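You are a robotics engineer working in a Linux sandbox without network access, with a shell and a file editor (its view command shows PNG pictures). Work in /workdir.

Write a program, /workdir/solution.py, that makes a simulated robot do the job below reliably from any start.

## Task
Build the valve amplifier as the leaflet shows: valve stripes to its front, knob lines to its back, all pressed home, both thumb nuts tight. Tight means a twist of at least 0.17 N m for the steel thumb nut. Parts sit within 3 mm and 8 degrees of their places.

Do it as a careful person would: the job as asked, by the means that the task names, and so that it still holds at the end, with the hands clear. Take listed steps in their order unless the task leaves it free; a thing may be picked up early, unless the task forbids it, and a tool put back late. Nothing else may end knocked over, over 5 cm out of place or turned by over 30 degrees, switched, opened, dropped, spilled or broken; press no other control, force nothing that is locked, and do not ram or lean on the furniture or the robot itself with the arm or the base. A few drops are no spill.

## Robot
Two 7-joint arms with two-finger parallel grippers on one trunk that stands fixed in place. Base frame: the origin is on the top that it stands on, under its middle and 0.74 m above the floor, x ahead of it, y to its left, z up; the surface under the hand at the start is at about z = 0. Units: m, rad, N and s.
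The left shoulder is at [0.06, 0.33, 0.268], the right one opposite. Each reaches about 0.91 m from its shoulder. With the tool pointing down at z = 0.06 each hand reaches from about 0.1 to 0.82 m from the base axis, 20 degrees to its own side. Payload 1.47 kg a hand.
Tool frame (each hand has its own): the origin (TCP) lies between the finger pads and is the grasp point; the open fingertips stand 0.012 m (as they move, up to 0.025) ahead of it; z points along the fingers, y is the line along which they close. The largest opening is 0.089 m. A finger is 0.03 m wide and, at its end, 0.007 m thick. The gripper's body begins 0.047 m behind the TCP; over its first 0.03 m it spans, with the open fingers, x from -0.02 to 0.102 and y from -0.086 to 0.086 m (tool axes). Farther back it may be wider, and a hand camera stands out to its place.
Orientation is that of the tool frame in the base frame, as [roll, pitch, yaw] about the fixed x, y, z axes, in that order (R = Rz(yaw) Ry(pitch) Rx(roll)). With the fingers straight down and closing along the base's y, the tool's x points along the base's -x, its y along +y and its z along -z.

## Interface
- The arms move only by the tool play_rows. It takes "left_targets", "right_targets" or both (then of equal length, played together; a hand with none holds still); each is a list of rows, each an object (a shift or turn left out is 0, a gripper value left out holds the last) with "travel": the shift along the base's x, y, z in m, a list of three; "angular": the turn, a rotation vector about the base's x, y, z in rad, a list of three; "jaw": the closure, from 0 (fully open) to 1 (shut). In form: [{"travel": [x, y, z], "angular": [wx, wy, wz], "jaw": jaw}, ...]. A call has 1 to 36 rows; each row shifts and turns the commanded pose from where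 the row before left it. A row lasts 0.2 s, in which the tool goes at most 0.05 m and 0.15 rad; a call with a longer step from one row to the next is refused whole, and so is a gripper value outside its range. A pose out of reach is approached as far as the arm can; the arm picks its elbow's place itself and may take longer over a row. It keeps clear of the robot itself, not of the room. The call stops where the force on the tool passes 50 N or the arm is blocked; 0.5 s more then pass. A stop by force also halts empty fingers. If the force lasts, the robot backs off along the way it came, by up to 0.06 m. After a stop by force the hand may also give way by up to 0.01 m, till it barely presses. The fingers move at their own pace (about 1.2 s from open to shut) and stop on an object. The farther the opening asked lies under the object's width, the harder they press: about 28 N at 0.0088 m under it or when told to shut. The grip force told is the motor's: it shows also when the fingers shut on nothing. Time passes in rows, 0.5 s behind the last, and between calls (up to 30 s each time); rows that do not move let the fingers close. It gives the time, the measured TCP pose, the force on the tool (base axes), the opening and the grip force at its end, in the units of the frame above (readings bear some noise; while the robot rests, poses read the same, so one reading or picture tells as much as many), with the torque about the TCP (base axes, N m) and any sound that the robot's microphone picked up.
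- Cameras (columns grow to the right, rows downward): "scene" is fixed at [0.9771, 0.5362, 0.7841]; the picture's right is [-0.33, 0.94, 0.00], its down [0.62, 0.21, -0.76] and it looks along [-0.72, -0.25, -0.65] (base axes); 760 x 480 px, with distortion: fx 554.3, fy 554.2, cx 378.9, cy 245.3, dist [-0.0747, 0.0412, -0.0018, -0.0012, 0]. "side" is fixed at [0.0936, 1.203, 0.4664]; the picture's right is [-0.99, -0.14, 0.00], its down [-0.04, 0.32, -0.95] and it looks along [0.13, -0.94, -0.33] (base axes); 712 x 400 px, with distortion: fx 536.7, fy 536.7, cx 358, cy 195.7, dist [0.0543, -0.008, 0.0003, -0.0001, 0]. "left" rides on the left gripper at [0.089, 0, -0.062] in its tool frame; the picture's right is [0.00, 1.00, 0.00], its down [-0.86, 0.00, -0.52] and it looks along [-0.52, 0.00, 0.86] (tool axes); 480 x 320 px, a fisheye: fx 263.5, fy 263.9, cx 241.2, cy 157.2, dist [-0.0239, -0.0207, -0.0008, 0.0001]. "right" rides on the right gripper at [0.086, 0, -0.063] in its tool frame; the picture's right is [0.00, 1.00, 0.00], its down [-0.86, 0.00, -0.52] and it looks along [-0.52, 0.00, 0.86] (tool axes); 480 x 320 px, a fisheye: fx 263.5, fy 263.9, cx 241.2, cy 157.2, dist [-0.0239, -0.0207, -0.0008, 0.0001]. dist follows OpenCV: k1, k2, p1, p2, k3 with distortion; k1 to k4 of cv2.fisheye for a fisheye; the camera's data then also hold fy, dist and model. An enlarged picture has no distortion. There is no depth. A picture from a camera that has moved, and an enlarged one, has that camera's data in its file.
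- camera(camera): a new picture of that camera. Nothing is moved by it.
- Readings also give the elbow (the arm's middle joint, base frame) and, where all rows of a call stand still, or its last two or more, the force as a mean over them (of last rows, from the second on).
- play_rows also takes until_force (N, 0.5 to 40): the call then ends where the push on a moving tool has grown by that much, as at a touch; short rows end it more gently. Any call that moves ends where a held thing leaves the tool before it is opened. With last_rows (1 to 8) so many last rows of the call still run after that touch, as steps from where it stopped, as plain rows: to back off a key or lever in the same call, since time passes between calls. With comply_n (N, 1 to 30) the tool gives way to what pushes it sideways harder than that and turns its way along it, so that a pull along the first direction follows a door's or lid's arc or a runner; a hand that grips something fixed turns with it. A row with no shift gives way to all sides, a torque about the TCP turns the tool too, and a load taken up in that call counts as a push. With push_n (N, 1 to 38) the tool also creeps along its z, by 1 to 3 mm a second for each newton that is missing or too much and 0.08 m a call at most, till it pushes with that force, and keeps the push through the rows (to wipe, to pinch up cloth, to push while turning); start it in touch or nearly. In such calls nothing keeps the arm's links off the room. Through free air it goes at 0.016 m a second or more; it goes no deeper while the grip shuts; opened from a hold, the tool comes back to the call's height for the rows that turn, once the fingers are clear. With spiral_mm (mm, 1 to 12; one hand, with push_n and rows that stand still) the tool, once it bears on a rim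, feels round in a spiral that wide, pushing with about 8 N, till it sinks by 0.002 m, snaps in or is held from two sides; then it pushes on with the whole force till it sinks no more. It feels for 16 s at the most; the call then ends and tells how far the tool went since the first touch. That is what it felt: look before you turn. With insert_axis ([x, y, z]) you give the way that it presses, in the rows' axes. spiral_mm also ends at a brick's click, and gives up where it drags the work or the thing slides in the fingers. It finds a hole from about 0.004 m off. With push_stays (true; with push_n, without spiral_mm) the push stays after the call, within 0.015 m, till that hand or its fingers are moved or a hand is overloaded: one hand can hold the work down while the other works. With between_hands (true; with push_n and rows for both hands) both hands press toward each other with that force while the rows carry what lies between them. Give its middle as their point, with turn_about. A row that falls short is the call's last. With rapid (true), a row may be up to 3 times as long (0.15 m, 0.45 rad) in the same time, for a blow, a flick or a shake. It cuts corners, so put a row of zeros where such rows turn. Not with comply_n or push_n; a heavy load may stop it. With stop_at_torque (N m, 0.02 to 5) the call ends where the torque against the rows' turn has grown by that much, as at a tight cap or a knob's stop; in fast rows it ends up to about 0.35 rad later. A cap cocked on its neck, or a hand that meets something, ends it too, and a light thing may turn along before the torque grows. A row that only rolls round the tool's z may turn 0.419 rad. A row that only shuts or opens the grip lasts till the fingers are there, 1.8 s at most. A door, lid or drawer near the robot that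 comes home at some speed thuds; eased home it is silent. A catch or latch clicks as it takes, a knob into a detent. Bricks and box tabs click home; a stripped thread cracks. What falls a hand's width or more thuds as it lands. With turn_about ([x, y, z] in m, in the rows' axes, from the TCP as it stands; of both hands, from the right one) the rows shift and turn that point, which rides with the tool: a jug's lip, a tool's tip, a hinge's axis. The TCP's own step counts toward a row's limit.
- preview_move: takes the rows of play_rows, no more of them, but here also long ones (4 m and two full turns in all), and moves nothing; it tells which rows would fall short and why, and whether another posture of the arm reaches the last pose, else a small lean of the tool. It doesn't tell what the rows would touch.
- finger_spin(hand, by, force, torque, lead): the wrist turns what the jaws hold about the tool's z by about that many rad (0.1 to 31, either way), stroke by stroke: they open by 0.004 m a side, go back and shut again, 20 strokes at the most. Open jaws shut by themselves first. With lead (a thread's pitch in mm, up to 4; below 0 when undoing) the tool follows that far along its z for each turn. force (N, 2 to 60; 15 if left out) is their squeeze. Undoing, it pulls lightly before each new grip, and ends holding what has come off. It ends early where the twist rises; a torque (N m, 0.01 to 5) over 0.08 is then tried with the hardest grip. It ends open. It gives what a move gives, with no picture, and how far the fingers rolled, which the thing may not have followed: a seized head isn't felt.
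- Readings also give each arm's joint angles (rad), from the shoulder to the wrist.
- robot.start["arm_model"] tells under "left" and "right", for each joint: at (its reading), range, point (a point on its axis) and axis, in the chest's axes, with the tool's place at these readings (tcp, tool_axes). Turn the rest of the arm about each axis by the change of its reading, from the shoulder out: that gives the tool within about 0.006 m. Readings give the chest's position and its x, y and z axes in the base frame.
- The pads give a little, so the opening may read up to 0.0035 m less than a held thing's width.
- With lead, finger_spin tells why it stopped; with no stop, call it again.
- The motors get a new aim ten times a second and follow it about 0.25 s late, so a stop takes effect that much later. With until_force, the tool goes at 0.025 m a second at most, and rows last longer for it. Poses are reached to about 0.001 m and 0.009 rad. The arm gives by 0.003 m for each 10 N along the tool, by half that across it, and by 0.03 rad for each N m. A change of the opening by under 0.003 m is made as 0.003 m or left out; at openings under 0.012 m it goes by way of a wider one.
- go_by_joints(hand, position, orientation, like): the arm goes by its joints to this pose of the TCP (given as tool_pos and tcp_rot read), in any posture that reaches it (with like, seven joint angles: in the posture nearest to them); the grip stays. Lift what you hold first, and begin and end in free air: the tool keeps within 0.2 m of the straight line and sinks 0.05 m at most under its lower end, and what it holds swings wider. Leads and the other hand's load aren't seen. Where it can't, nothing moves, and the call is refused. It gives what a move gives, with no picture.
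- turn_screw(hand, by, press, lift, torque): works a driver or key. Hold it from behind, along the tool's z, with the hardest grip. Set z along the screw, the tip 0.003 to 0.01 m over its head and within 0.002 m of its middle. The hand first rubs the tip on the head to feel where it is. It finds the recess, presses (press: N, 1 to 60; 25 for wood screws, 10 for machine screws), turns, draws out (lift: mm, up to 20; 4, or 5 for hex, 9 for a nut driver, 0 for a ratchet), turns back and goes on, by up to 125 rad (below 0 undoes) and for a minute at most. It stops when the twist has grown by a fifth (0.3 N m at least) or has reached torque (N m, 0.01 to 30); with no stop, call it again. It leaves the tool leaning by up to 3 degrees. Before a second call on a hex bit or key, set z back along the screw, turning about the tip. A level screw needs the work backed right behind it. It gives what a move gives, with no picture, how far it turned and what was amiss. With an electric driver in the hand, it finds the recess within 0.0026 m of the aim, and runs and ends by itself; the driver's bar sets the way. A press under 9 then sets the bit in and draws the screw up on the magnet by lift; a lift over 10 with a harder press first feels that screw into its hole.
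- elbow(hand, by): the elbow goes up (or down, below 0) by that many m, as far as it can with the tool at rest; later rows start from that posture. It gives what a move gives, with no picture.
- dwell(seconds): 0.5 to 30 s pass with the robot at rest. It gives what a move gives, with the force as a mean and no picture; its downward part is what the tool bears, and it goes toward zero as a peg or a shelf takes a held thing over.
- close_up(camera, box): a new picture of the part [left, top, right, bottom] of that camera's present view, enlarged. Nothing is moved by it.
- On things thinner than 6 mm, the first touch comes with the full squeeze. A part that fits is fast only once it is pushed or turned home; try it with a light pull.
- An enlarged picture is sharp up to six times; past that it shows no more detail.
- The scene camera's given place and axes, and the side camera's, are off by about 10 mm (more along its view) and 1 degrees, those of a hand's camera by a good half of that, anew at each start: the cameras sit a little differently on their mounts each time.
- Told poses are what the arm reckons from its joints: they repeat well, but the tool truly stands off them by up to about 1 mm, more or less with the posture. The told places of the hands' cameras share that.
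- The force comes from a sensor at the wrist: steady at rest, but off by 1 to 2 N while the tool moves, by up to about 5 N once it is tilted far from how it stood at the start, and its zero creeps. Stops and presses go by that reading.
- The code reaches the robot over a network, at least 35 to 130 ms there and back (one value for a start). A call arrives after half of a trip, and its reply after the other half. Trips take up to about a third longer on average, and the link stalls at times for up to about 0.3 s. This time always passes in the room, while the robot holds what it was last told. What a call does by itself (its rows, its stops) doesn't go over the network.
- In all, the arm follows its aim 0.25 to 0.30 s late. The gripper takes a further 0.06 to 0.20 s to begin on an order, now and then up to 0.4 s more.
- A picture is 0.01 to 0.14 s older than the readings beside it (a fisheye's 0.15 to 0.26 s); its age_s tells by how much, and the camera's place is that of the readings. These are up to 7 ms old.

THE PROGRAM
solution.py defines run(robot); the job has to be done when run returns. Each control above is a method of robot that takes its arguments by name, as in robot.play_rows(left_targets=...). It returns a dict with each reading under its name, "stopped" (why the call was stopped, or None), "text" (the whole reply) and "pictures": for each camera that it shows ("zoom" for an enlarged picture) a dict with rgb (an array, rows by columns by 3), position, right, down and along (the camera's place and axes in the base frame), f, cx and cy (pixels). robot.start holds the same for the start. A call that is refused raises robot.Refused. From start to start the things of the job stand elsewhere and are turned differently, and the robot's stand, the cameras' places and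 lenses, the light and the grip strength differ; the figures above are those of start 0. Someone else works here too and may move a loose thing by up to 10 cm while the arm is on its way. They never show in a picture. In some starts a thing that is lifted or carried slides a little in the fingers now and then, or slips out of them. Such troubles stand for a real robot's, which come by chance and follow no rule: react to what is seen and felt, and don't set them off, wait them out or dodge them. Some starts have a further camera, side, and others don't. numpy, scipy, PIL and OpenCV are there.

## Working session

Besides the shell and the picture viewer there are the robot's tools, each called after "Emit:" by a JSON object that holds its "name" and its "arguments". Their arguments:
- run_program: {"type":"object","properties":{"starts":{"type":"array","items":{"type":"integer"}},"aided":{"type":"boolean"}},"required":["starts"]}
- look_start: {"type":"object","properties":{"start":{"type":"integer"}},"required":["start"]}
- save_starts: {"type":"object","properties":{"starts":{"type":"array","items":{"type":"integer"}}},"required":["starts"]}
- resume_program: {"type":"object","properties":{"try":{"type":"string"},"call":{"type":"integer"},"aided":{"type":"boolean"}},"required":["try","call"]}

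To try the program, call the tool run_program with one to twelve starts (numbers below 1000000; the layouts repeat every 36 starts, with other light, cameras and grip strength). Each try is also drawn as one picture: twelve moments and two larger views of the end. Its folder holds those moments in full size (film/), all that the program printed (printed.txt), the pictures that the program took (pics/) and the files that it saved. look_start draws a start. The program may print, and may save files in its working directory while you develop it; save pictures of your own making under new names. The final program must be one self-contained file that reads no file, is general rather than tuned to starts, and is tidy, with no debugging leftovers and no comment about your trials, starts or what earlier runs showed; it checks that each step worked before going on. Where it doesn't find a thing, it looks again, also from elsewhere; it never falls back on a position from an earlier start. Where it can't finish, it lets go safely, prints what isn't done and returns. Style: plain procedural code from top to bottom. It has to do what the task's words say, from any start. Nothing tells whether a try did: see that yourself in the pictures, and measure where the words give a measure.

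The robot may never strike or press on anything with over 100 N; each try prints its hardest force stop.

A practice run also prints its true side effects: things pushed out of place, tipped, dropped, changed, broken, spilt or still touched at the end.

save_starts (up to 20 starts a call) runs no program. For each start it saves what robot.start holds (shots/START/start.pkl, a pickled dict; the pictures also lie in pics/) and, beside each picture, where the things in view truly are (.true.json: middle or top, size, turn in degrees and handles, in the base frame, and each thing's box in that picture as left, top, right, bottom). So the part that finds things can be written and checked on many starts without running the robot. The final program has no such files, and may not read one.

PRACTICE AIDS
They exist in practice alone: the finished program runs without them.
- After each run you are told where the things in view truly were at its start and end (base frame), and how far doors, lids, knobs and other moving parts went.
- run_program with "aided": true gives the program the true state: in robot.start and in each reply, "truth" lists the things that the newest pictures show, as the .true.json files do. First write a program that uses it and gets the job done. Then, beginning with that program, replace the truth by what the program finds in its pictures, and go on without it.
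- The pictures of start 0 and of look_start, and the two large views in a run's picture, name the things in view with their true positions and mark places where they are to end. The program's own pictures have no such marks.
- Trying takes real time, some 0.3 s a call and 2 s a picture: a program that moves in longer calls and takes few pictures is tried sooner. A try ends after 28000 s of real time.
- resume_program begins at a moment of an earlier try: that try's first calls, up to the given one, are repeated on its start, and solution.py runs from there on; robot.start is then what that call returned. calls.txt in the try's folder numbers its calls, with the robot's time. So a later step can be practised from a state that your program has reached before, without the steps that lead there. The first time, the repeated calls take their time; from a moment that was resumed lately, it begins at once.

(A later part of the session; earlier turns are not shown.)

```bash
cd /workdir && cat src/e_work.py | head -520
```

```text
# ---------------------------------------------------------------- picking up

CLEAR_MARK = 0.42
DETOUR = 30.0  # the cost of putting a part down elsewhere first


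def extent(part):
    """The two ends of the part's axis."""
    return place_of(part, [[0, 0, 0], [0, 0, PARTS[part["kind"]]["height"]]])


def close_look(hand, part, margin):
    kind = part["kind"]
    return zoom(hand, extent(part), PARTS[kind]["radius"] + (0.04 if kind == "guard" else margin))


def forget(part):
    S.loose = [t for t in S.loose if t is not part]
    S.last_seen[part["kind"]] = middle(part)


def examine(hand, part):
    """Brings what is known of a loose part up to date from close by."""
    kind, upright = part["kind"], is_upright(part)
    view = screened(close_look(hand, part, 0.018), part)
    if kind != "guard" and not part.get("examined"):
        seen = recognise(view, dict(part, level=lowest(part)))
        if is_proven(seen):
            part.update(seen, examined=True)
        if (part["kind"], is_upright(part)) != (kind, upright):
            raise Setback(f"the {kind} is not what it seemed from afar")
    tilt = 0.02 if upright else 0.1
    seen = locate(view, [part], 0.014, [0.002, 0.002, 0.004, tilt, tilt, max(tilt, 0.03)])
    if seen["score"] < CONVINCING - 0.04 or kind != "guard" and not (seen["proof"] > 0.19 and looks_right(view, seen)):
        forget(part)
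        S.barren.append(part)
        raise Setback(f"the {kind} is not where it was")
    level = min((0.0, BOARD + 0.001 * (kind in VALVES), DECK), key=lambda z: abs(z - seen["p"][2]))
    if upright and abs(level - seen["p"][2]) < 0.004:
        ray = middle(seen) - view["at"]
        seen = shifted(seen, ray * (level - seen["p"][2]) / ray[2])
    if apart(middle(seen), middle(part)) > 0.005:
        seen.update(bumps=[], marked=False)
    part.update(seen, examined=True)
    return view


def change_side(hand, part, tried):
    """Hovers over a part with the camera on a side that has not been tried."""
    kind, cloud = part["kind"], obstacles(part)
    tried.append(attitude(hand)[0])

    def hover(psi):
        return hold_pose(part, psi, 0.0) + UP * hover_height(kind), psi, 0.0, PARTS[kind]["width"] + 0.02

    psi = min(np.radians(np.arange(0, 360, 10)),
              key=lambda psi: awkwardness(hand, cloud, *hover(psi)) - 4 * min(abs(wrap(psi - np.array(tried))).min(), 2.1))
    travel(hand, *hover(psi))


def find_mark(hand, part):
    """Examines a loose part and learns how it is turned, going round it if its mark does not show."""
    tried = []
    for _ in range(4):
        view = examine(hand, part)
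        marked, contrast = read_mark(view, part)
        if contrast > CLEAR_MARK:
            part.update(R=marked["R"], marked=True)
        if part.get("marked"):
            return
        change_side(hand, part, tried)
    forget(part)
    raise Setback(f"the mark on the {part['kind']} does not show")


def hold_pose(part, psi, lean):
    """The TCP's place for holding an upright part."""
    p = part["p"] + UP * (PARTS[part["kind"]]["grip"] - PAD) - PAD * orient(psi, lean)[:, 2]
    return np.r_[p[:2], max(p[2], 0.027)]


def hover_height(kind):
    return max(0.045, PARTS[kind]["height"] - PARTS[kind]["grip"] + 0.05)


def hold_cost(hand, cloud, part, psi, lean, width):
    """How awkward it is to hold an upright part like this, and to keep it in view."""
    p = hold_pose(part, psi, lean)
    view = dict(camera_at(hand, p, orient(psi, lean)), screens=[(S.chassis, BOXES["chassis"])])
    return (awkwardness(hand, cloud[apart(cloud, p) < 0.22], p, psi, lean, width) + rebuff(part, p, psi, lean, width)
            + 2 * hidden(view, middle(part)[None])[0])


def choose_grasp(part, seat):
    """The cost, the hand, its headings at the part and at the seat, and its lean."""
    kind = part["kind"]
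    goal, cloud, width = seated(kind, seat), obstacles(part), PARTS[kind]["width"]
    angles = np.radians(np.arange(0, 360, 10))
    pick_psi, seat_psi = heading(part["R"][:, 0]) + angles, heading(goal["R"][:, 0]) + angles
    rules = np.zeros((36, 36))
    if kind in MARKED:
        rules += 1000 * (1 - np.eye(36))
    if kind in VALVES:
        rules += 3 * np.maximum(0, abs(wrap(angles + np.pi / 2)) - 0.8)
    if kind == "guard":
        rules += 1000 * (np.arange(36) % 18 + np.arange(36)[:, None] % 18)
    options = []
    for lean, hand in product((0.0, -0.12, -0.24, 0.2, 0.4), S.calibrated):
        leaning = abs(lean) * (2 if kind == "knob" and lean < 0 else 12)
        if options and min(options)[0] < 1.5 + leaning:
            continue
        at_part, at_seat = (np.array([hold_cost(hand, cloud, t, psi, lean, width + spare) for psi in psis])
                            for t, psis, spare in ((part, pick_psi, 0.016), (goal, seat_psi, 0.008)))
        winding = abs(wrist_turn(hand, part["p"], pick_psi)[:, None] - wrist_turn(hand, goal["p"], seat_psi))
        if apart(S.aim[hand][0], part["p"]) < 0.03:
            at_part += 0.3 * abs(wrap(pick_psi - attitude(hand)[0]))
        cost = rules + at_part[:, None] + np.minimum(at_seat, DETOUR) + 0.15 * winding
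        i, j = np.unravel_index(cost.argmin(), cost.shape)
        options.append((cost[i, j] + leaning + 0.5 * (hand in S.parked), hand, pick_psi[i], seat_psi[j], lean))
    return min(options)


def pick_upright(part, seat):
    """Hovers over a part until its place and its mark are certain, and takes it as the seat needs it."""
    kind = part["kind"]
    cost, hand, psi, seat_psi, lean = choose_grasp(part, seat)
    for _ in range(5):
        if cost >= 100:
            return pick_toppled(part)
        spot = hold_pose(part, psi, lean)
        travel(hand, spot + UP * hover_height(kind), psi, lean, PARTS[kind]["width"] + 0.02)
        find_mark(hand, part) if kind in MARKED else examine(hand, part)
        viewer = hand
        cost, hand, psi, seat_psi, lean = choose_grasp(part, seat)
        same_view = hand == viewer and (kind not in VALVES or abs(wrap(psi - attitude(hand)[0])) < 0.6)
        if cost < 100 and same_view and apart(spot, hold_pose(part, psi, lean)) < 0.008:
            part["R"] = turn(UP * (psi - seat_psi + heading(S.chassis["R"][:, 0])))
            return take(hand, part, hold_pose(part, psi, lean), psi, lean, PARTS[kind]["width"])
    raise Setback(f"the {kind} does not keep its place")


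def take(hand, part, p, psi, lean, width):
    """Goes down round a part, grips it and lifts it."""
    kind = part["kind"]
    spread = best_spread(obstacles(), p, psi, lean, width)
    travel(hand, p + UP * hover_height(kind), psi, lean, spread)
    unloaded = upward_force(hand)
    if feel_along(hand, p - S.aim[hand][0], 5, 0.004) and tool(hand)[0][2] > p[2] + 0.008:
        part["bumps"] = part.get("bumps", []) + [fingertips(p, psi, lean, spread)]
        raise Setback(f"something is in the way of the fingers at the {kind}")
    set_fingers(hand, 0.0)
    forget(part)
    if abs(opening(hand) - width) > (0.004 if is_upright(part) else 0.008):
        set_fingers(hand, max(width, opening(hand)) + 0.012)
        raise Setback(f"the fingers missed the {kind}")
    p, R = tool(hand)
    load = thing(kind, (part["p"] - p) @ R, R.T @ part["R"], width=opening(hand), psi=psi, lean=lean, setbacks=0)
    S.held[hand] = shifted(load, middle(load) * [0, -1, 0])
    S.vacated.append(part)
    S.barren = []
    if kind in VALVES and is_upright(part) and part["p"][2] < 0.03:
        note_cup(part["p"])
    for lift in (0.009, 0.018):
        rise(hand, p[2] + lift, 0.005)
        if is_stuck(hand, unloaded) and not work_loose(hand, unloaded):
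            feel_along(hand, p - S.aim[hand][0], 6)
            S.loose.append(let_go(hand))
            raise Setback(f"the {kind} does not come loose")


def note_cup(p):
    S.cups = [cup for cup in S.cups if apart(cup["p"], p) > 0.02] + [thing("cup", p, np.eye(3))]


def is_stuck(hand, unloaded):
    """Whether the hand bears clearly more than its load weighs."""
    return unloaded - upward_force(hand) > (3.5 if S.held[hand]["kind"] == "guard" else 2.0)


def work_loose(hand, unloaded):
    """Rocks a part that sticks in its holder about its foot; tells whether that has freed it."""
    pivot = (carried(hand)["p"] + 0.01 * UP - tool(hand)[0]).tolist()
    for axis in np.eye(3)[[1, 1, 0, 0, 1, 1, 0, 0]]:
        rows = [{"angular": (0.1 * way * axis).tolist()} for way in (1, 1, -1, -1, -1, -1, 1, 1) * 4]
        play(hand, rows + [{}] * 3, turn_about=pivot)
        if not is_stuck(hand, unloaded):
            return True
    return False


def holds_load(hand):
    return S.held[hand] is not None and abs(opening(hand) - S.held[hand]["width"]) < 0.005


def inspect_load(hand, mark=True):
    """Sees how the part sits between the fingers now, unless a post hides it."""
    if not holds_load(hand):
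        raise Setback("the part has left the fingers")
    p, R = tool(hand)
    kind = S.held[hand]["kind"]
    for _ in range(3):
        expected = carried(hand)
        view = close_look(hand, expected, 0.01)
        if hidden(dict(view, screens=[(S.chassis, BOXES["chassis"][-2:])]), extent(expected)).any():
            break
        swung = [shifted(expected, 0, R[:, 1] * tilt) for tilt in (-0.15, 0.15, -0.3, 0.3)]
        slide, tilt = {"guard": (0.002, 0.015)}.get(kind, (0.0002, 0.15 * PARTS[kind]["height"] + 0.003))
        seen = track(view, expected, [0.001 + slide, slide, 0.0002, 0.002, 0.002, tilt], 0.02, swung, R.T[[0, 2, 1]])
        if seen["score"] < 0.2:
            raise Setback(f"the {kind} does not show between the fingers")
        if kind in MARKED and mark:
            marked, contrast = read_mark(view, seen, 0.5)
            seen = marked if contrast > CLEAR_MARK else seen
        S.held[hand].update(p=(seen["p"] - p) @ R, R=R.T @ seen["R"])
        if np.linalg.norm(middle(seen) - middle(expected)) < 0.005:
            break


def let_go(hand, spare=0.009):
    part = carried(hand)
    set_fingers(hand, S.held[hand]["width"] + spare)
    S.held[hand] = None
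    S.last_seen[part["kind"]] = middle(part)
    return part


# ---------------------------------------------------------------- standing up what has toppled

LEANS = (-0.6, -0.48, -0.34, -0.15, 0.0, 0.2, 0.45, 0.8, 1.0, 1.1)


def righting_lean(load):
    """The lean at which the hand holds its load upright."""
    return np.arctan2(load["R"][0, 2], -load["R"][2, 2])


def resting_places(kind):
    """Where parts have been and nothing is now: cups for valves, its rails for the guard, level ground for others."""
    def suits(part):
        return part["kind"] == kind or kind != "guard" and (part["kind"] in ON_LEVEL_GROUND or not is_upright(part))

    places = [np.r_[middle(part)[:2], lowest(part)] for part in S.vacated if suits(part) and lowest(part) < 0.03]
    places = [cup["p"] for cup in S.cups] if kind in VALVES else places
    return [p for p in places if not is_taken(thing(kind, p, np.eye(3)))]


def pose_for(load, place, psi, lean):
    """The TCP's place when the load rests at a place, and the load as it then rests."""
    R = orient(psi, lean)
    part = thing(load["kind"], R @ load["p"], R @ load["R"])
    p = place - np.r_[(part["p"] if is_upright(part) else middle(part))[:2], lowest(part)]
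    return p, shifted(part, p)


def release_pose(load, place, psi):
    """The TCP, lean, fall and cost for leaving the load at a place, as upright as the hand can."""
    kind = load["kind"]
    lean = np.clip(righting_lean(load), -0.6, 1.25 if PARTS[kind]["height"] > 0.03 else 1.1)
    p, part = pose_for(load, place, psi, lean)
    fall = max(0.0, 0.002 - (p[2] - place[2]) - underside(lean, load["width"]))
    tilt = np.arccos(min(part["R"][2, 2], 1.0))
    topples = tilt > (0.12 if kind in VALVES else 0.25 if kind == "shield" else 9) or kind in VALVES and fall > 0
    return p + fall * UP, lean, fall, (40 if kind in VALVES else 4) * tilt + 200 * fall + 100 * topples


def ways_to_release(hand, load, cloud, places):
    """Costs, places and headings for leaving the load upright, the best first."""
    kind, ways = load["kind"], []
    for place, psi in product(places, load["psi"] + np.radians(np.arange(0, 1 if kind == "guard" else 360, 20))):
        p, lean, _, cost = release_pose(load, place, psi)
        if kind not in VALVES:
            cost += 300 * max(0, PARTS[kind]["radius"] + 0.008 - apart(cloud, place).min())
            cost += 20 * max(0, apart(place, S.chassis["p"]) - 0.35)
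        if cost < 100:
            cost += tilted_awkwardness(hand, cloud, p, psi, lean, load["width"] + 0.014)
        if cost < 100:
            ways.append((cost, place, psi))
    return sorted(ways, key=lambda way: way[0])


def toppled_holds(part):
    """Poses of the hand round a toppled part, each with the part as the hand would then hold it."""
    kind = part["kind"]
    height, width, floor = PARTS[kind]["height"], PARTS[kind]["width"], max(lowest(part), 0.0)
    stations = (0.033, 0.043) if kind == "shield" else (height / 2,)
    if kind in VALVES:
        stations = np.arange(0.018, height - 0.012, 0.007)
    twists = np.arange(0, 2 * np.pi, np.pi if abs(part["R"][2, 2]) < 0.95 else np.pi / 4)
    grips = list(product([part], stations, twists, [width]))
    if kind == "shield":
        grips += product([shifted(part, 0, part["R"][:, 1] * np.pi)], stations, twists, [width])
        grips += product([part], [height / 2], twists + np.pi / 2, [height])
    holds = []
    for (end, along, twist, width), lean, x in product(grips, LEANS, (-0.007, 0.0, 0.007) if height < 0.03 else (0.0,)):
        psi = heading(part["R"][:, 2]) + twist
        R, point = orient(psi, lean), place_of(end, UP * along)
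        p = point - R @ [x, 0, 0.01]
        p[2] = max(p[2], floor + 0.002 - underside(lean, width))
        across, _, ahead = (point - p) @ R
        if abs(across) < 0.009 and ahead < 0.02:
            holds.append((p, lean, thing(kind, (end["p"] - p) @ R, R.T @ end["R"], width=width, psi=psi)))
    return holds


def ranked_holds(hands, part, cloud, limit):
    """Costs, hands and holds for a toppled part, the best first; the second cost leaves out standing it up."""
    ranked = []
    for hand, (p, lean, load) in product(hands, toppled_holds(part)):
        standing = min(release_pose(load, np.zeros(3), 0.0)[3], DETOUR)
        if standing < limit:
            pose = (p, load["psi"], lean, best_spread(cloud, p, load["psi"], lean, load["width"]))
            cost = tilted_awkwardness(hand, cloud, *pose) + min(rebuff(part, *pose), 60) + 0.5 * (hand in S.parked)
            cost += (standing == DETOUR) * 2 * abs(lean) + 40 * max(0, abs(middle(load)[0]) - 0.012)
            if apart(S.aim[hand][0], p) < 0.04:
                cost += 0.3 * np.hypot(wrap(load["psi"] - attitude(hand)[0]), lean - attitude(hand)[1])
            if cost < 100:
                ranked.append((cost + standing, cost, hand, p, lean, load))
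    return sorted(ranked, key=lambda hold: hold[0])


def choose_toppled_hold(part):
    """The hand, its place and lean, and the load as it will be held."""
    kind, others = part["kind"], obstacles(part)
    places = resting_places(kind)
    if kind not in VALVES and lowest(part) < 0.03:
        places.append(np.r_[middle(part)[:2], lowest(part)])
    options = []
    for _, cost, hand, p, lean, load in ranked_holds(S.calibrated, part, obstacles(), 100)[:5]:
        ways = ways_to_release(hand, load, others, places)
        options.append((cost + (ways[0][0] if ways else DETOUR), hand, p, lean, load))
    if not options:
        forget(part)
        raise Setback(f"the hand cannot get round the {kind} as it lies")
    return min(options, key=lambda option: option[0])[1:]


def find_cups(view, part):
    """Notes the empty cups that stand beside a toppled part."""
    height, across = PARTS[part["kind"]]["height"], unit(np.cross(UP, part["R"][:, 2]))
    for along, aside in product(np.arange(0, height + 0.015, 0.025), (-0.036, 0.036)):
        guess = thing("cup", (place_of(part, along * UP) + aside * across) * [1, 1, 0] + BOARD * UP, np.eye(3))
        cup = locate(view, [guess], 0.015, [0.002, 0.002, 0.0005, 0, 0, 0], 2)
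        if cup["proof"] > CONVINCING:
            note_cup(cup["p"])


def pick_toppled(part):
    """Takes a toppled part, if it can with the hand leaning so that the opposite lean stands it up."""
    hand, p, lean, load = choose_toppled_hold(part)
    for _ in range(4):
        hover, pose, cloud = p + UP * hover_height(part["kind"]), (load["psi"], lean, load["width"] + 0.02), obstacles()
        aside = min((hover + orient(load["psi"]) @ [0, y, -up] for up in (0.0, 0.04) for y in (-0.04, 0.04)),
                    key=lambda q: tilted_awkwardness(hand, cloud, q, *pose) + q[2])
        views = [examine(hand, part) for q in (aside, hover) if succeeds(travel, hand, q, *pose)]
        part.update(triangulated(views, part))
        if part["kind"] in VALVES:
            find_cups(screened(zoom(hand, extent(part), 0.05)), part)
        viewer, spot = hand, p
        hand, p, lean, load = choose_toppled_hold(part)
        if hand == viewer and apart(p, spot) < 0.03 and abs(wrap(load["psi"] - attitude(hand)[0])) < 0.3:
            part.update(p=p + orient(load["psi"], lean) @ load["p"], R=orient(load["psi"], lean) @ load["R"])
            return take(hand, part, p, load["psi"], lean, load["width"])
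    raise Setback(f"the {part['kind']} does not lie still")


def lay_down(hand):
    """Lays a load that cannot be stood up as it is held where the hand gets round it better."""
    load, cloud = S.held[hand], obstacles()
    lean, ways = load["lean"], []
    for place, psi in product(resting_places("shield"), np.radians(np.arange(0, 360, 30))):
        p, part = pose_for(load, place, psi, lean)
        if clearance(cloud, p, psi, lean, load["width"] + 0.016, load) > 0.006:
            ways.append((tilted_awkwardness(hand, cloud, p, psi, lean, load["width"] + 0.016), p, psi, part))
    options = []
    for cost, p, psi, part in sorted(ways, key=lambda way: way[0])[:30]:
        holds = ranked_holds(S.calibrated, part, cloud, DETOUR)
        options.append((cost + (holds[0][0] if holds else DETOUR), p, psi))
        if options[-1][0] < 1:
            break
    cost, p, psi = min(options, key=lambda option: option[0], default=(100, None, None))
    if cost >= 100:
        raise Setback(f"there is no place to put the {load['kind']} down")
    travel(hand, p + 0.03 * UP, psi, lean)
    feel_along(hand, -0.038 * UP, 3)
    if not holds_load(hand):
        raise Setback("the part has left the fingers")
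    S.loose.append(let_go(hand, 0.016))
    rise(hand, p[2] + 0.06, 0.012)


def put_down(hand):
    """Leaves the load standing on a free place, to be taken again from above."""
    kind = S.held[hand]["kind"]
    for _, place, psi in ways_to_release(hand, S.held[hand], obstacles(), resting_places(kind))[:4]:
        p, lean, _, _ = release_pose(S.held[hand], place, psi)
        if succeeds(travel, hand, p + 0.04 * UP - 0.035 * compass(psi) * (kind in VALVES), psi, lean):
            break
    else:
        return lay_down(hand)
    if kind in VALVES:
        cup = thing("cup", place, np.eye(3))
        view = zoom(hand, place + 0.012 * UP, 0.03)
        view["screens"].append((carried(hand), BOXES[kind]))
        cup = locate(screened(view), [cup], 0.012, [0.002, 0.002, 0.0005, 0, 0, 0])
        place = np.r_[cup["p"][:2], place[2]] if cup["score"] > CONVINCING else place
    inspect_load(hand, False)
    p, lean, fall, cost = release_pose(S.held[hand], place, psi)
    if cost >= 100:
        raise Setback(f"the {kind} has swung in the fingers")
    move(hand, [(p + 0.04 * UP, psi, lean), (p + 0.018 * UP, psi, lean)], 0.015)
    feel_along(hand, -UP * (0.018 if fall else 0.024), 3, 0.0015)
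    if kind in VALVES and not sinks_to(hand, place[2]):
        raise Setback(f"the {kind} does not go into the cup")
    part = let_go(hand, 0.016)
    S.loose.append(thing(kind, np.r_[part["p"][:2], place[2]], turn(UP * heading(part["R"][:, 0]))))
    rise(hand, p[2] + 0.06, 0.012)


# ---------------------------------------------------------------- fitting

def carry_pose(hand, seat, lift=0.0):
    """The pose that holds the load upright over its seat, and turned as the leaflet shows it."""
    load = S.held[hand]
    lean = righting_lean(load)
    psi = heading(S.chassis["R"][:, 0]) - heading(orient(0.0, lean) @ load["R"][:, 0])
    return place_of(S.chassis, seat) + lift * UP - orient(psi, lean) @ load["p"], psi, lean


def can_be_fitted(hand, seat):
    """Whether the load can go onto its seat the way it is held."""
    kind = S.held[hand]["kind"]
    p, psi, lean = carry_pose(hand, seat)
    return (not is_tilted(lean) and is_upright(S.vacated[-1]) and S.held[hand]["setbacks"] < 3
            and awkwardness(hand, obstacles(), p, psi, lean, PARTS[kind]["width"] + 0.004) < 20)


def recheck_chassis(hand, spot):
    """The chassis as a picture of the part of it round a spot shows it."""
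    view = screened(zoom(hand, spot, 0.055))
    if S.held[hand]:
        view["screens"].append((carried(hand), BOXES[S.held[hand]["kind"]]))
    seen = track(view, S.chassis, [0.0005, 0.0005, 0, 0, 0, 0.002], 0.006)
    return seen if seen["score"] > CONVINCING else None


def refind_chassis():
    view = look_at(place_of(S.chassis, [[-0.16, 0, DECK], [0.16, 0, DECK]]), 0.08)
    guesses = [shifted(S.chassis, 0, UP * yaw) for yaw in np.arange(-0.5, 0.51, 0.05)]
    spread = [0.003, 0.003, 0, 0, 0, 0.02]
    seen = best_of([track(screened(view), S.chassis, spread, 0.02), locate(view, guesses, 0.1, spread, 8)])
    if seen["score"] < CONVINCING - 0.04:
        raise Setback("the chassis does not show")
    S.chassis = seen


def aim_at_stud(hand, seat):
    stud = thing("stud", place_of(S.chassis, [*seat[:2], GUARD_TOP]), np.eye(3))
    view = zoom(hand, stud["p"] + 0.006 * UP, 0.015)
    view["screens"].append((carried(hand), BOXES["nut"]))
    seen = locate(view, [stud], 0.004, [0.002, 0.002, 0, 0, 0, 0])
    if seen["score"] > CONVINCING:
        S.chassis = shifted(S.chassis, seen["p"] - stud["p"])


def is_down(hand, level):
    """Whether the load's foot is at this level rather than on the rim over it."""
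    return abs(carried(hand)["p"][2] - level) < 0.4 * min(PARTS[S.held[hand]["kind"]]["entry"], 0.013)


def sinks_to(hand, level):
    """Eases the load from a rim down to a level, feeling for the hole if need be."""
    for _ in range(3):
        height = carried(hand)["p"][2] - level
        if height > 0.002:
            feel_along(hand, -UP * (height + 0.006), 9, max(0.001, height / 20))
        if is_down(hand, level) or height < 0 or not holds_load(hand):
            break
        play(hand, [{}] * 8, push_n=8, spiral_mm=4, insert_axis=[0, 0, -1])
    return is_down(hand, level) and holds_load(hand)


def lower_onto(hand, seat):
    """Brings the load over its seat, lines it up by sight and lowers it by touch."""
    kind = S.held[hand]["kind"]
    entry = PARTS[kind]["entry"]
    for _ in range(4):
        hover = carry_pose(hand, seat, entry + 0.02)
        travel(hand, *hover)
        inspect_load(hand)
        if not can_be_fitted(hand, seat):
            raise Setback("the part has shifted too far in the fingers")
        chassis = recheck_chassis(hand, place_of(S.chassis, seat) + UP * entry)
        if chassis is None:
            refind_chassis()
            continue
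        S.chassis = chassis if kind != "guard" else S.chassis
        if kind == "nut":
            aim_at_stud(hand, seat)
        if np.linalg.norm(carry_pose(hand, seat, entry + 0.02)[0] - hover[0]) < 0.005:
            break
    else:
        raise Setback("the part cannot be lined up with its seat")
    move(hand, [carry_pose(hand, seat, entry + 0.004)], 0.008)
    touched = feel_along(hand, -UP * (entry + 0.012), 3, 0.0015)
    if not is_down(hand, seat[2]):
        inspect_load(hand)
    beside = apart(carried(hand)["p"], place_of(S.chassis, seat)) > 0.003
    if beside or not touched or not sinks_to(hand, seat[2]):
        raise Setback("the part does not go down onto its seat")


def straighten(hand, seat):
    """Centres the entered part and turns its mark right."""
    for _ in range(3):
        inspect_load(hand)
        p, psi, lean = carry_pose(hand, seat)
        here, skew = S.aim[hand][0], abs(wrap(psi - attitude(hand)[0]))
        if skew > 0.03 or apart(p, here) > 0.001:
```

```bash
cd /workdir && sed -n '520,700p' src/e_work.py; cat src/dev.py; cat s8.py; cat off.py
```

```text
        if skew > 0.03 or apart(p, here) > 0.001:
            move(hand, [(np.r_[p[:2], here[2]], psi, lean)], 0.004)
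        if skew < 0.06:
            return


def press_home(hand, seat):
    """Pushes until the part is heard to snap in."""
    kind = S.held[hand]["kind"]
    for force in (25, 30, 35):
        if S.snapped:
            return
        if kind in MARKED:
            straighten(hand, seat)
        play(hand, [{}] * 8, push_n=force, insert_axis=[0, 0, -1])
        if not S.snapped:
            regrip(hand, seat)
    if not S.snapped:
        raise Setback("the part does not snap in")


def regrip(hand, seat):
    """Lets the entered part right itself, and takes hold of it squarely again."""
    load, (psi, lean) = S.held[hand], attitude(hand)
    part = let_go(hand, 0.008)
    part = thing(part["kind"], np.r_[place_of(S.chassis, seat)[:2], part["p"][2]], turn(UP * heading(part["R"][:, 0])))
    move(hand, [(hold_pose(part, psi, lean), psi, lean)], 0.004)
    set_fingers(hand, 0.0)
    p, R = tool(hand)
    S.held[hand] = dict(load, p=(part["p"] - p) @ R, R=R.T @ part["R"])


def tighten(hand, seat):
    """Spins the nut down until the wrist feels the twist, and sees that it has come down."""
    let_go(hand)
    centre, home = place_of(S.chassis, seat), (*seat[:2], GUARD_TOP + 0.0005)
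    for spins in range(7):
        move(hand, [(np.r_[centre[:2], 0.196], attitude(hand)[0], 0.0)], 0.008)
        reply = act("finger_spin", hand=hand, by=31, force=15, torque=0.25, lead=1.0)
        S.aim[hand] = tool(hand)
        if reply["stopped"] or spins > 2:
            nut = inspect_seat(hand, "nut", home)
            if nut["score"] < CONVINCING:
                raise Setback("the nut is not on its stud")
            if "torque" in (reply["stopped"] or "") and nut["p"][2] < home[2] + 0.004:
                return
    S.loose.append(nut)
    raise Setback("the nut does not come tight")


def inspect_seat(hand, kind, seat):
    """The part as it shows on its seat once the hand is off it."""
    rise(hand, seat[2] + PARTS[kind]["height"] + 0.05, 0.02)
    rest(hand)
    if kind in SNAPPING:
        S.chassis = recheck_chassis(hand, place_of(S.chassis, seat)) or S.chassis
    goal = seated(kind, seat)
    view = screened(close_look(hand, goal, 0.02), S.chassis)
    seen = track(view, goal, [0.001, 0.001, 0.002, 0.02, 0.02, 0.01], 0.006)
    marked, contrast = read_mark(view, seen, 0.6) if kind in MARKED else (seen, 0.0)
    return dict(marked, marked=True) if contrast > CLEAR_MARK else seen


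def correct_mark(hand, kind, seat):
    """Checks the line or stripe of a part that is home, and turns the part if that is off."""
    (psi, lean), tried = attitude(hand), []
    for _ in range(5):
        seen = inspect_seat(hand, kind, seat)
        skew = wrap(heading(seen["R"][:, 0]) - heading(S.chassis["R"][:, 0]))
        if not seen.get("marked"):
            change_side(hand, seated(kind, seat), tried)
        elif abs(skew) < 0.1:
            return
        else:
            p = hold_pose(seated(kind, seat), psi, lean)
            travel(hand, p + UP * hover_height(kind), psi, lean)
            feel_along(hand, p - S.aim[hand][0], 5, 0.004)
            set_fingers(hand, 0.0)
            play(hand, [{"angular": [0.0, 0.0, -skew / 8]}] * 8, stop_at_torque=0.3)
            set_fingers(hand, PARTS[kind]["width"] + 0.009)
    print(f"The mark on the {kind} may be askew.")


def fit_load(hand, seat):
    """Puts the load in its place, makes it fast and checks the result."""
    kind = S.held[hand]["kind"]
    S.snapped = False
    try:
        lower_onto(hand, seat)
        if kind in SNAPPING:
            press_home(hand, seat)
    except Setback:
        if not (S.snapped and kind in SNAPPING):
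            raise
    if kind == "nut":
        return tighten(hand, seat)
    if S.held[hand]:
        let_go(hand)
    if kind in MARKED:
        return succeeds(correct_mark, hand, kind, seat)
    seen = inspect_seat(hand, kind, seat)
    if kind in SNAPPING:
        return
    if seen["score"] < CONVINCING:
        raise Setback(f"the {kind} does not show on its seat")
    ends = [[-0.145, 0, 0], [0.145, 0, 0]] if kind == "guard" else [[0, 0, 0]]
    if abs(place_of(seen, ends)[:, 2] - seat[2]).max() > 0.005:
        S.loose.append(seen)
        raise Setback(f"the {kind} is not down on its seat")


# ---------------------------------------------------------------- the job

def next_part(kind):
    """The part of this kind to use next; one that stands comes first."""
    if missing(kind):
        search_for(kind)
    parts = [t for t in S.loose if t["kind"] == kind]
    if not parts:
        raise Setback(f"no {kind} is to be found")
    return min(parts, key=lambda t: apart(t["p"], S.chassis["p"]) + (not is_upright(t)))


def recover():
    """After a setback: notes what the hands still hold and lifts them clear."""
    for hand in HANDS:
        S.aim[hand] = tool(hand)
        if S.held[hand] and not holds_load(hand):
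            let_go(hand)
        elif S.held[hand]:
            S.held[hand]["setbacks"] += 1
        if hand not in S.parked:
            rise(hand, S.aim[hand][0][2] + 0.02, 0.005)
            rise(hand, 0.25)


def carry_out(name, kind, seat):
    for _ in range(16):
        try:
            hand = next((h for h in HANDS if S.held[h]), None)
            if hand is None:
                part = next_part(kind)
                pick_upright(part, seat) if is_upright(part) else pick_toppled(part)
            elif can_be_fitted(hand, seat):
                return fit_load(hand, seat)
            else:
                put_down(hand) if S.held[hand]["setbacks"] < 6 else lay_down(hand)
        except Setback as setback:
            print(f"{name}: {setback}")
            recover()
    raise Setback(f"the {name} would not go on")


def run(robot):
    begin(robot)
    try:
        survey()
        for step in STEPS:
            carry_out(*step)
            S.fitted.append(step)
    except Setback as setback:
        print("Stopped:", setback)
    for hand in HANDS:
        for leave in (put_down, lay_down):
            if S.held[hand]:
                succeeds(leave, hand)
    for hand in HANDS:
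        succeeds(park, hand)
    undone = [name for name, _, _ in STEPS[len(S.fitted):]]
    print("Not done: " + ", ".join(undone) if undone else "The amplifier is built.")


# ======== development wrapper ========
import pickle, sys, time, traceback, builtins, re
_LOG = open('log.txt', 'w')
_PICS = open('pics.pkl', 'wb')
_N = [0]
TRUTH = {}
NAMES = {'cream knob': 'knob', 'red lamp cap': 'cap', 'short valve': 'short', 'tall valve': 'tall', 'fat valve': 'fat', 'valve shield': 'shield', 'valve guard': 'guard', 'steel thumb nut': 'nut', 'amplifier chassis': 'chassis'}
def _true(kind, p):
    out = []
    for t in TRUTH.get('last') or []:
        if NAMES.get(t['name']) == kind:
            c = np.array(t['centre']); out.append((np.linalg.norm(c - p), c, t['yaw'], t['tilt']))
    return min(out, key=lambda a: a[0]) if out else None
def _desc(t):
    if not t or 'kind' not in t: return 'nothing'
    m = middle(t); tilt = np.degrees(np.arccos(np.clip(t['R'][2, 2], -1, 1))); yaw = np.degrees(heading(t['R'][:, 0]))
    s = f"{t['kind']} sc {t.get('score', 0):.2f}/{t.get('proof', 0):.2f} at {m.round(4).tolist()} yaw {yaw:.0f} tilt {tilt:.0f}"
    tr = _true(t['kind'], m)
    if tr:
        e = (m - tr[1]) * 1000 * ([1, 1, 0] if t['kind'] == 'chassis' else 1)
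        s += f" ERR {e.round(1).tolist()} yaw {np.degrees(wrap(np.radians(yaw - tr[2]))):.1f} truetilt {tr[3]}"
    return s
def log(*a):
    builtins.print(f"[{S.now['time_s']:.0f}s c{_N[0]}]", *[np.round(x, 4).tolist() if isinstance(x, (np.ndarray, np.floating, float)) else x for x in a], file=_LOG, flush=True)
def print(*a):
    log('PRINT', *a); builtins.print(f"{S.now['time_s']:.0f}s", *[str(x)[:130] for x in a])
def _stack(skip):
    return [f.name for f in traceback.extract_stack()[:-2] if f.name not in skip + ('run', 'carry_out', 'succeeds', '<module>', '<listcomp>', 'wrapped') and not f.name.startswith('_')]
_act, _snapshot, _run = act, snapshot, run
def act(control, **a):
    _N[0] += 1
    r = _act(control, **a)
    if 'truth' in r: TRUTH['last'] = r['truth']
    if control not in ('camera', 'close_up', 'preview_move'):
        h = a.get('hand') or ('left' if 'left_targets' in a else 'right')
        extra = ' '.join(l for l in r['text'].split('\n') if not l.startswith(('left_', 'right_', 'chest', 'time_s', 'stops so far')) and 'joints allow' not in l)
        extra = re.sub(r'the commanded pose.*|stopped in row \d+ \(\w+ hand\):', '', extra).replace('the force on the tool changed by as much as was asked', 'TOUCH').replace('tool went since the first touch', 'went')
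        log(' .', '/'.join(_stack(('play', 'move'))[-2:]), h[0], r[h + '_tool_pos'], 'F', r[h + '_wrist_force'], 'w', r[h + '_gripper_width'], 'q3,7', r[h + '_joint angles'][2], r[h + '_joint angles'][6], extra[:230])
    return r
def snapshot(hand, box=None):
    v = _snapshot(hand, box)
    d = dict(v, cache={}, rgb=cv2.imencode('.png', v['rgb'])[1], truth=TRUTH.get('last'), stack=_stack(('zoom', 'close_look')), call=_N[0], time=S.now['time_s'], opening=opening(hand),
             state=dict(trim=dict(S.trim), chassis=S.chassis, leaflet=S.leaflet, loose=S.loose, fitted=S.fitted, held=S.held, vacated=S.vacated, cups=S.cups, calibrated=S.calibrated))
    pickle.dump(d, _PICS); _PICS.flush()
    return v
def _wrap(name, after):
    f = globals()[name]
    def wrapped(*a, **k):
        r = f(*a, **k); after(r, *a); return r
    globals()[name] = wrapped
_wrap('confirmed', lambda r, g: log('CONFIRMED', _desc(r), 'guess %.2f' % g['score']))
_wrap('calibrate', lambda r, h: log('CALIB', h, S.trim[h] * 1000, _desc(S.chassis)))
_wrap('recognise', lambda r, v, g: log('RECOGNISE', g['kind'], 'T' * (not is_upright(g)), '%.2f' % g.get('score', 0), middle(g).round(3), '->', _desc(r)))
_wrap('survey', lambda r: log('STOCK', sorted(t['kind'] + '(T)' * (not is_upright(t)) for t in S.loose), 'leaflet', S.leaflet and S.leaflet['p'], 'cpu', time.process_time()))
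_wrap('examine', lambda r, h, p: log('EXAMINE', _desc(p)))
_wrap('read_mark', lambda r, *a: log('  mark %.2f yaw %.1f' % (r[1], np.degrees(heading(r[0]['R'][:, 0])))))
_wrap('choose_grasp', lambda r, p, s: log('  grasp', r[0], r[1], np.degrees(r[2:4]).round(), r[4]))
_wrap('choose_toppled_hold', lambda r, p: log('  HOLD', r[0], r[1], 'psi %.0f lean %.2f w %.3f'%(np.degrees(r[3]['psi']), r[2], r[3]['width']), 'mid', middle(r[3]).round(3), 'stand %.1f' % release_pose(r[3], np.zeros(3), 0.)[3]))
_wrap('inspect_load', lambda r, h, *a: log('LOAD', _desc(carried(h)), 'in tool', S.held[h]['p'] * 1000))
_wrap('recheck_chassis', lambda r, *a: log('CHASSIS', _desc(r)))
_wrap('inspect_seat', lambda r, h, k, s: log('SEAT', _desc(r), 'MISS', (local(seated(k, s), r['p']) * 1000).round(1), 'skew %.1f' % np.degrees(wrap(heading(r['R'][:, 0]) - heading(S.chassis['R'][:, 0])))))
_wrap('carry_out', lambda r, n, k, s: log('DONE', n, 'snap' * S.snapped))
def run(robot):
    t0 = time.time()
    pickle.dump({k: v for k, v in robot.start.items()}, open('start.pkl', 'wb'))
    try:
        _run(robot)
    finally:
        log('END cpu', time.process_time(), 'real', time.time() - t0)
def _nospin(hand, seat):
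    let_go(hand); inspect_seat(hand, 'nut', seat)
from off import *
boot('c_shapes','d_find','e_work')
run='022_start160'; begin(Fake(run))
v=load(run,lambda d:d['call']==433)[0]; v=restore(v); S.parked={'right'}
part=[t for t in true_things(v['truth']) if t['kind']=='tall' and t['tilt']>30][0]
seen=recognise(screened(v),dict(part,level=.005)); print(seen['p'],np.degrees(heading(seen['R'][:,2])),[c['p'].round(3) for c in S.cups])
S.loose.append(seen)
t=time.time(); H=ranked_holds(S.calibrated,seen,obstacles(),100); print(time.time()-t)
for c,_,h,p,lean,ld in H[:8]: print(round(c,1),h,p.round(3),lean,np.degrees(ld['psi']).round(),middle(ld).round(3),best_spread(obstacles(),p,ld['psi'],lean,ld['width']))
print(len(HULLS['leaflet']),len(obstacles()))
"""offline harness: exec the sources, give helpers"""
import sys, time
from data import *
def boot(*files):
    G = sys.modules['__main__'].__dict__
    for f in ('a_core', 'b_vision') + files: exec(compile(open(f'/workdir/src/{f}.py').read(), f, 'exec'), G)
    src = open('/workdir/src/aided.py').read(); exec(src[:src.index('def absorb')], G)
    G['log'] = print
    return G
class Fake:
    class Refused(Exception): pass
    def __init__(s, run): s.start = start(run)
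def draw(view, parts, G=None, col=(0, 255, 0), img=None):
    G = sys.modules['__main__'].__dict__
    img = view['rgb'].copy() if img is None else img
    for p in parts:
        e = G['visible_edges'](view, p)
        if len(e):
            for u, v in G['project'](view, G['place_of'](p, e[:, 0])): img[int(round(v)), int(round(u))] = col
    return img
def prep(v, T=None):
    G = sys.modules['__main__'].__dict__
    v['cache'] = {}
    if 'opening' in v: v['screens'] = [(v['tool'], G['finger_boxes'](v['opening']))]
    return G['retrimmed'](v, T[v['run'], v['hand']]) if T else v
RUNS = [f'015_start{s}' for s in (36, 38, 39, 42, 43, 51, 52, 55, 57, 60, 62, 70)]

RUNS2 = [f'017_start{s}' for s in (72, 74, 75, 77, 78, 88)]
def restore(v):
    S = sys.modules['__main__'].S
    st = v['state']; S.trim = dict(st['trim'])
    for k in ('chassis', 'leaflet', 'loose', 'fitted', 'held', 'vacated', 'calibrated', 'cups'): setattr(S, k, st.get(k, []))
    return prep(v)
```

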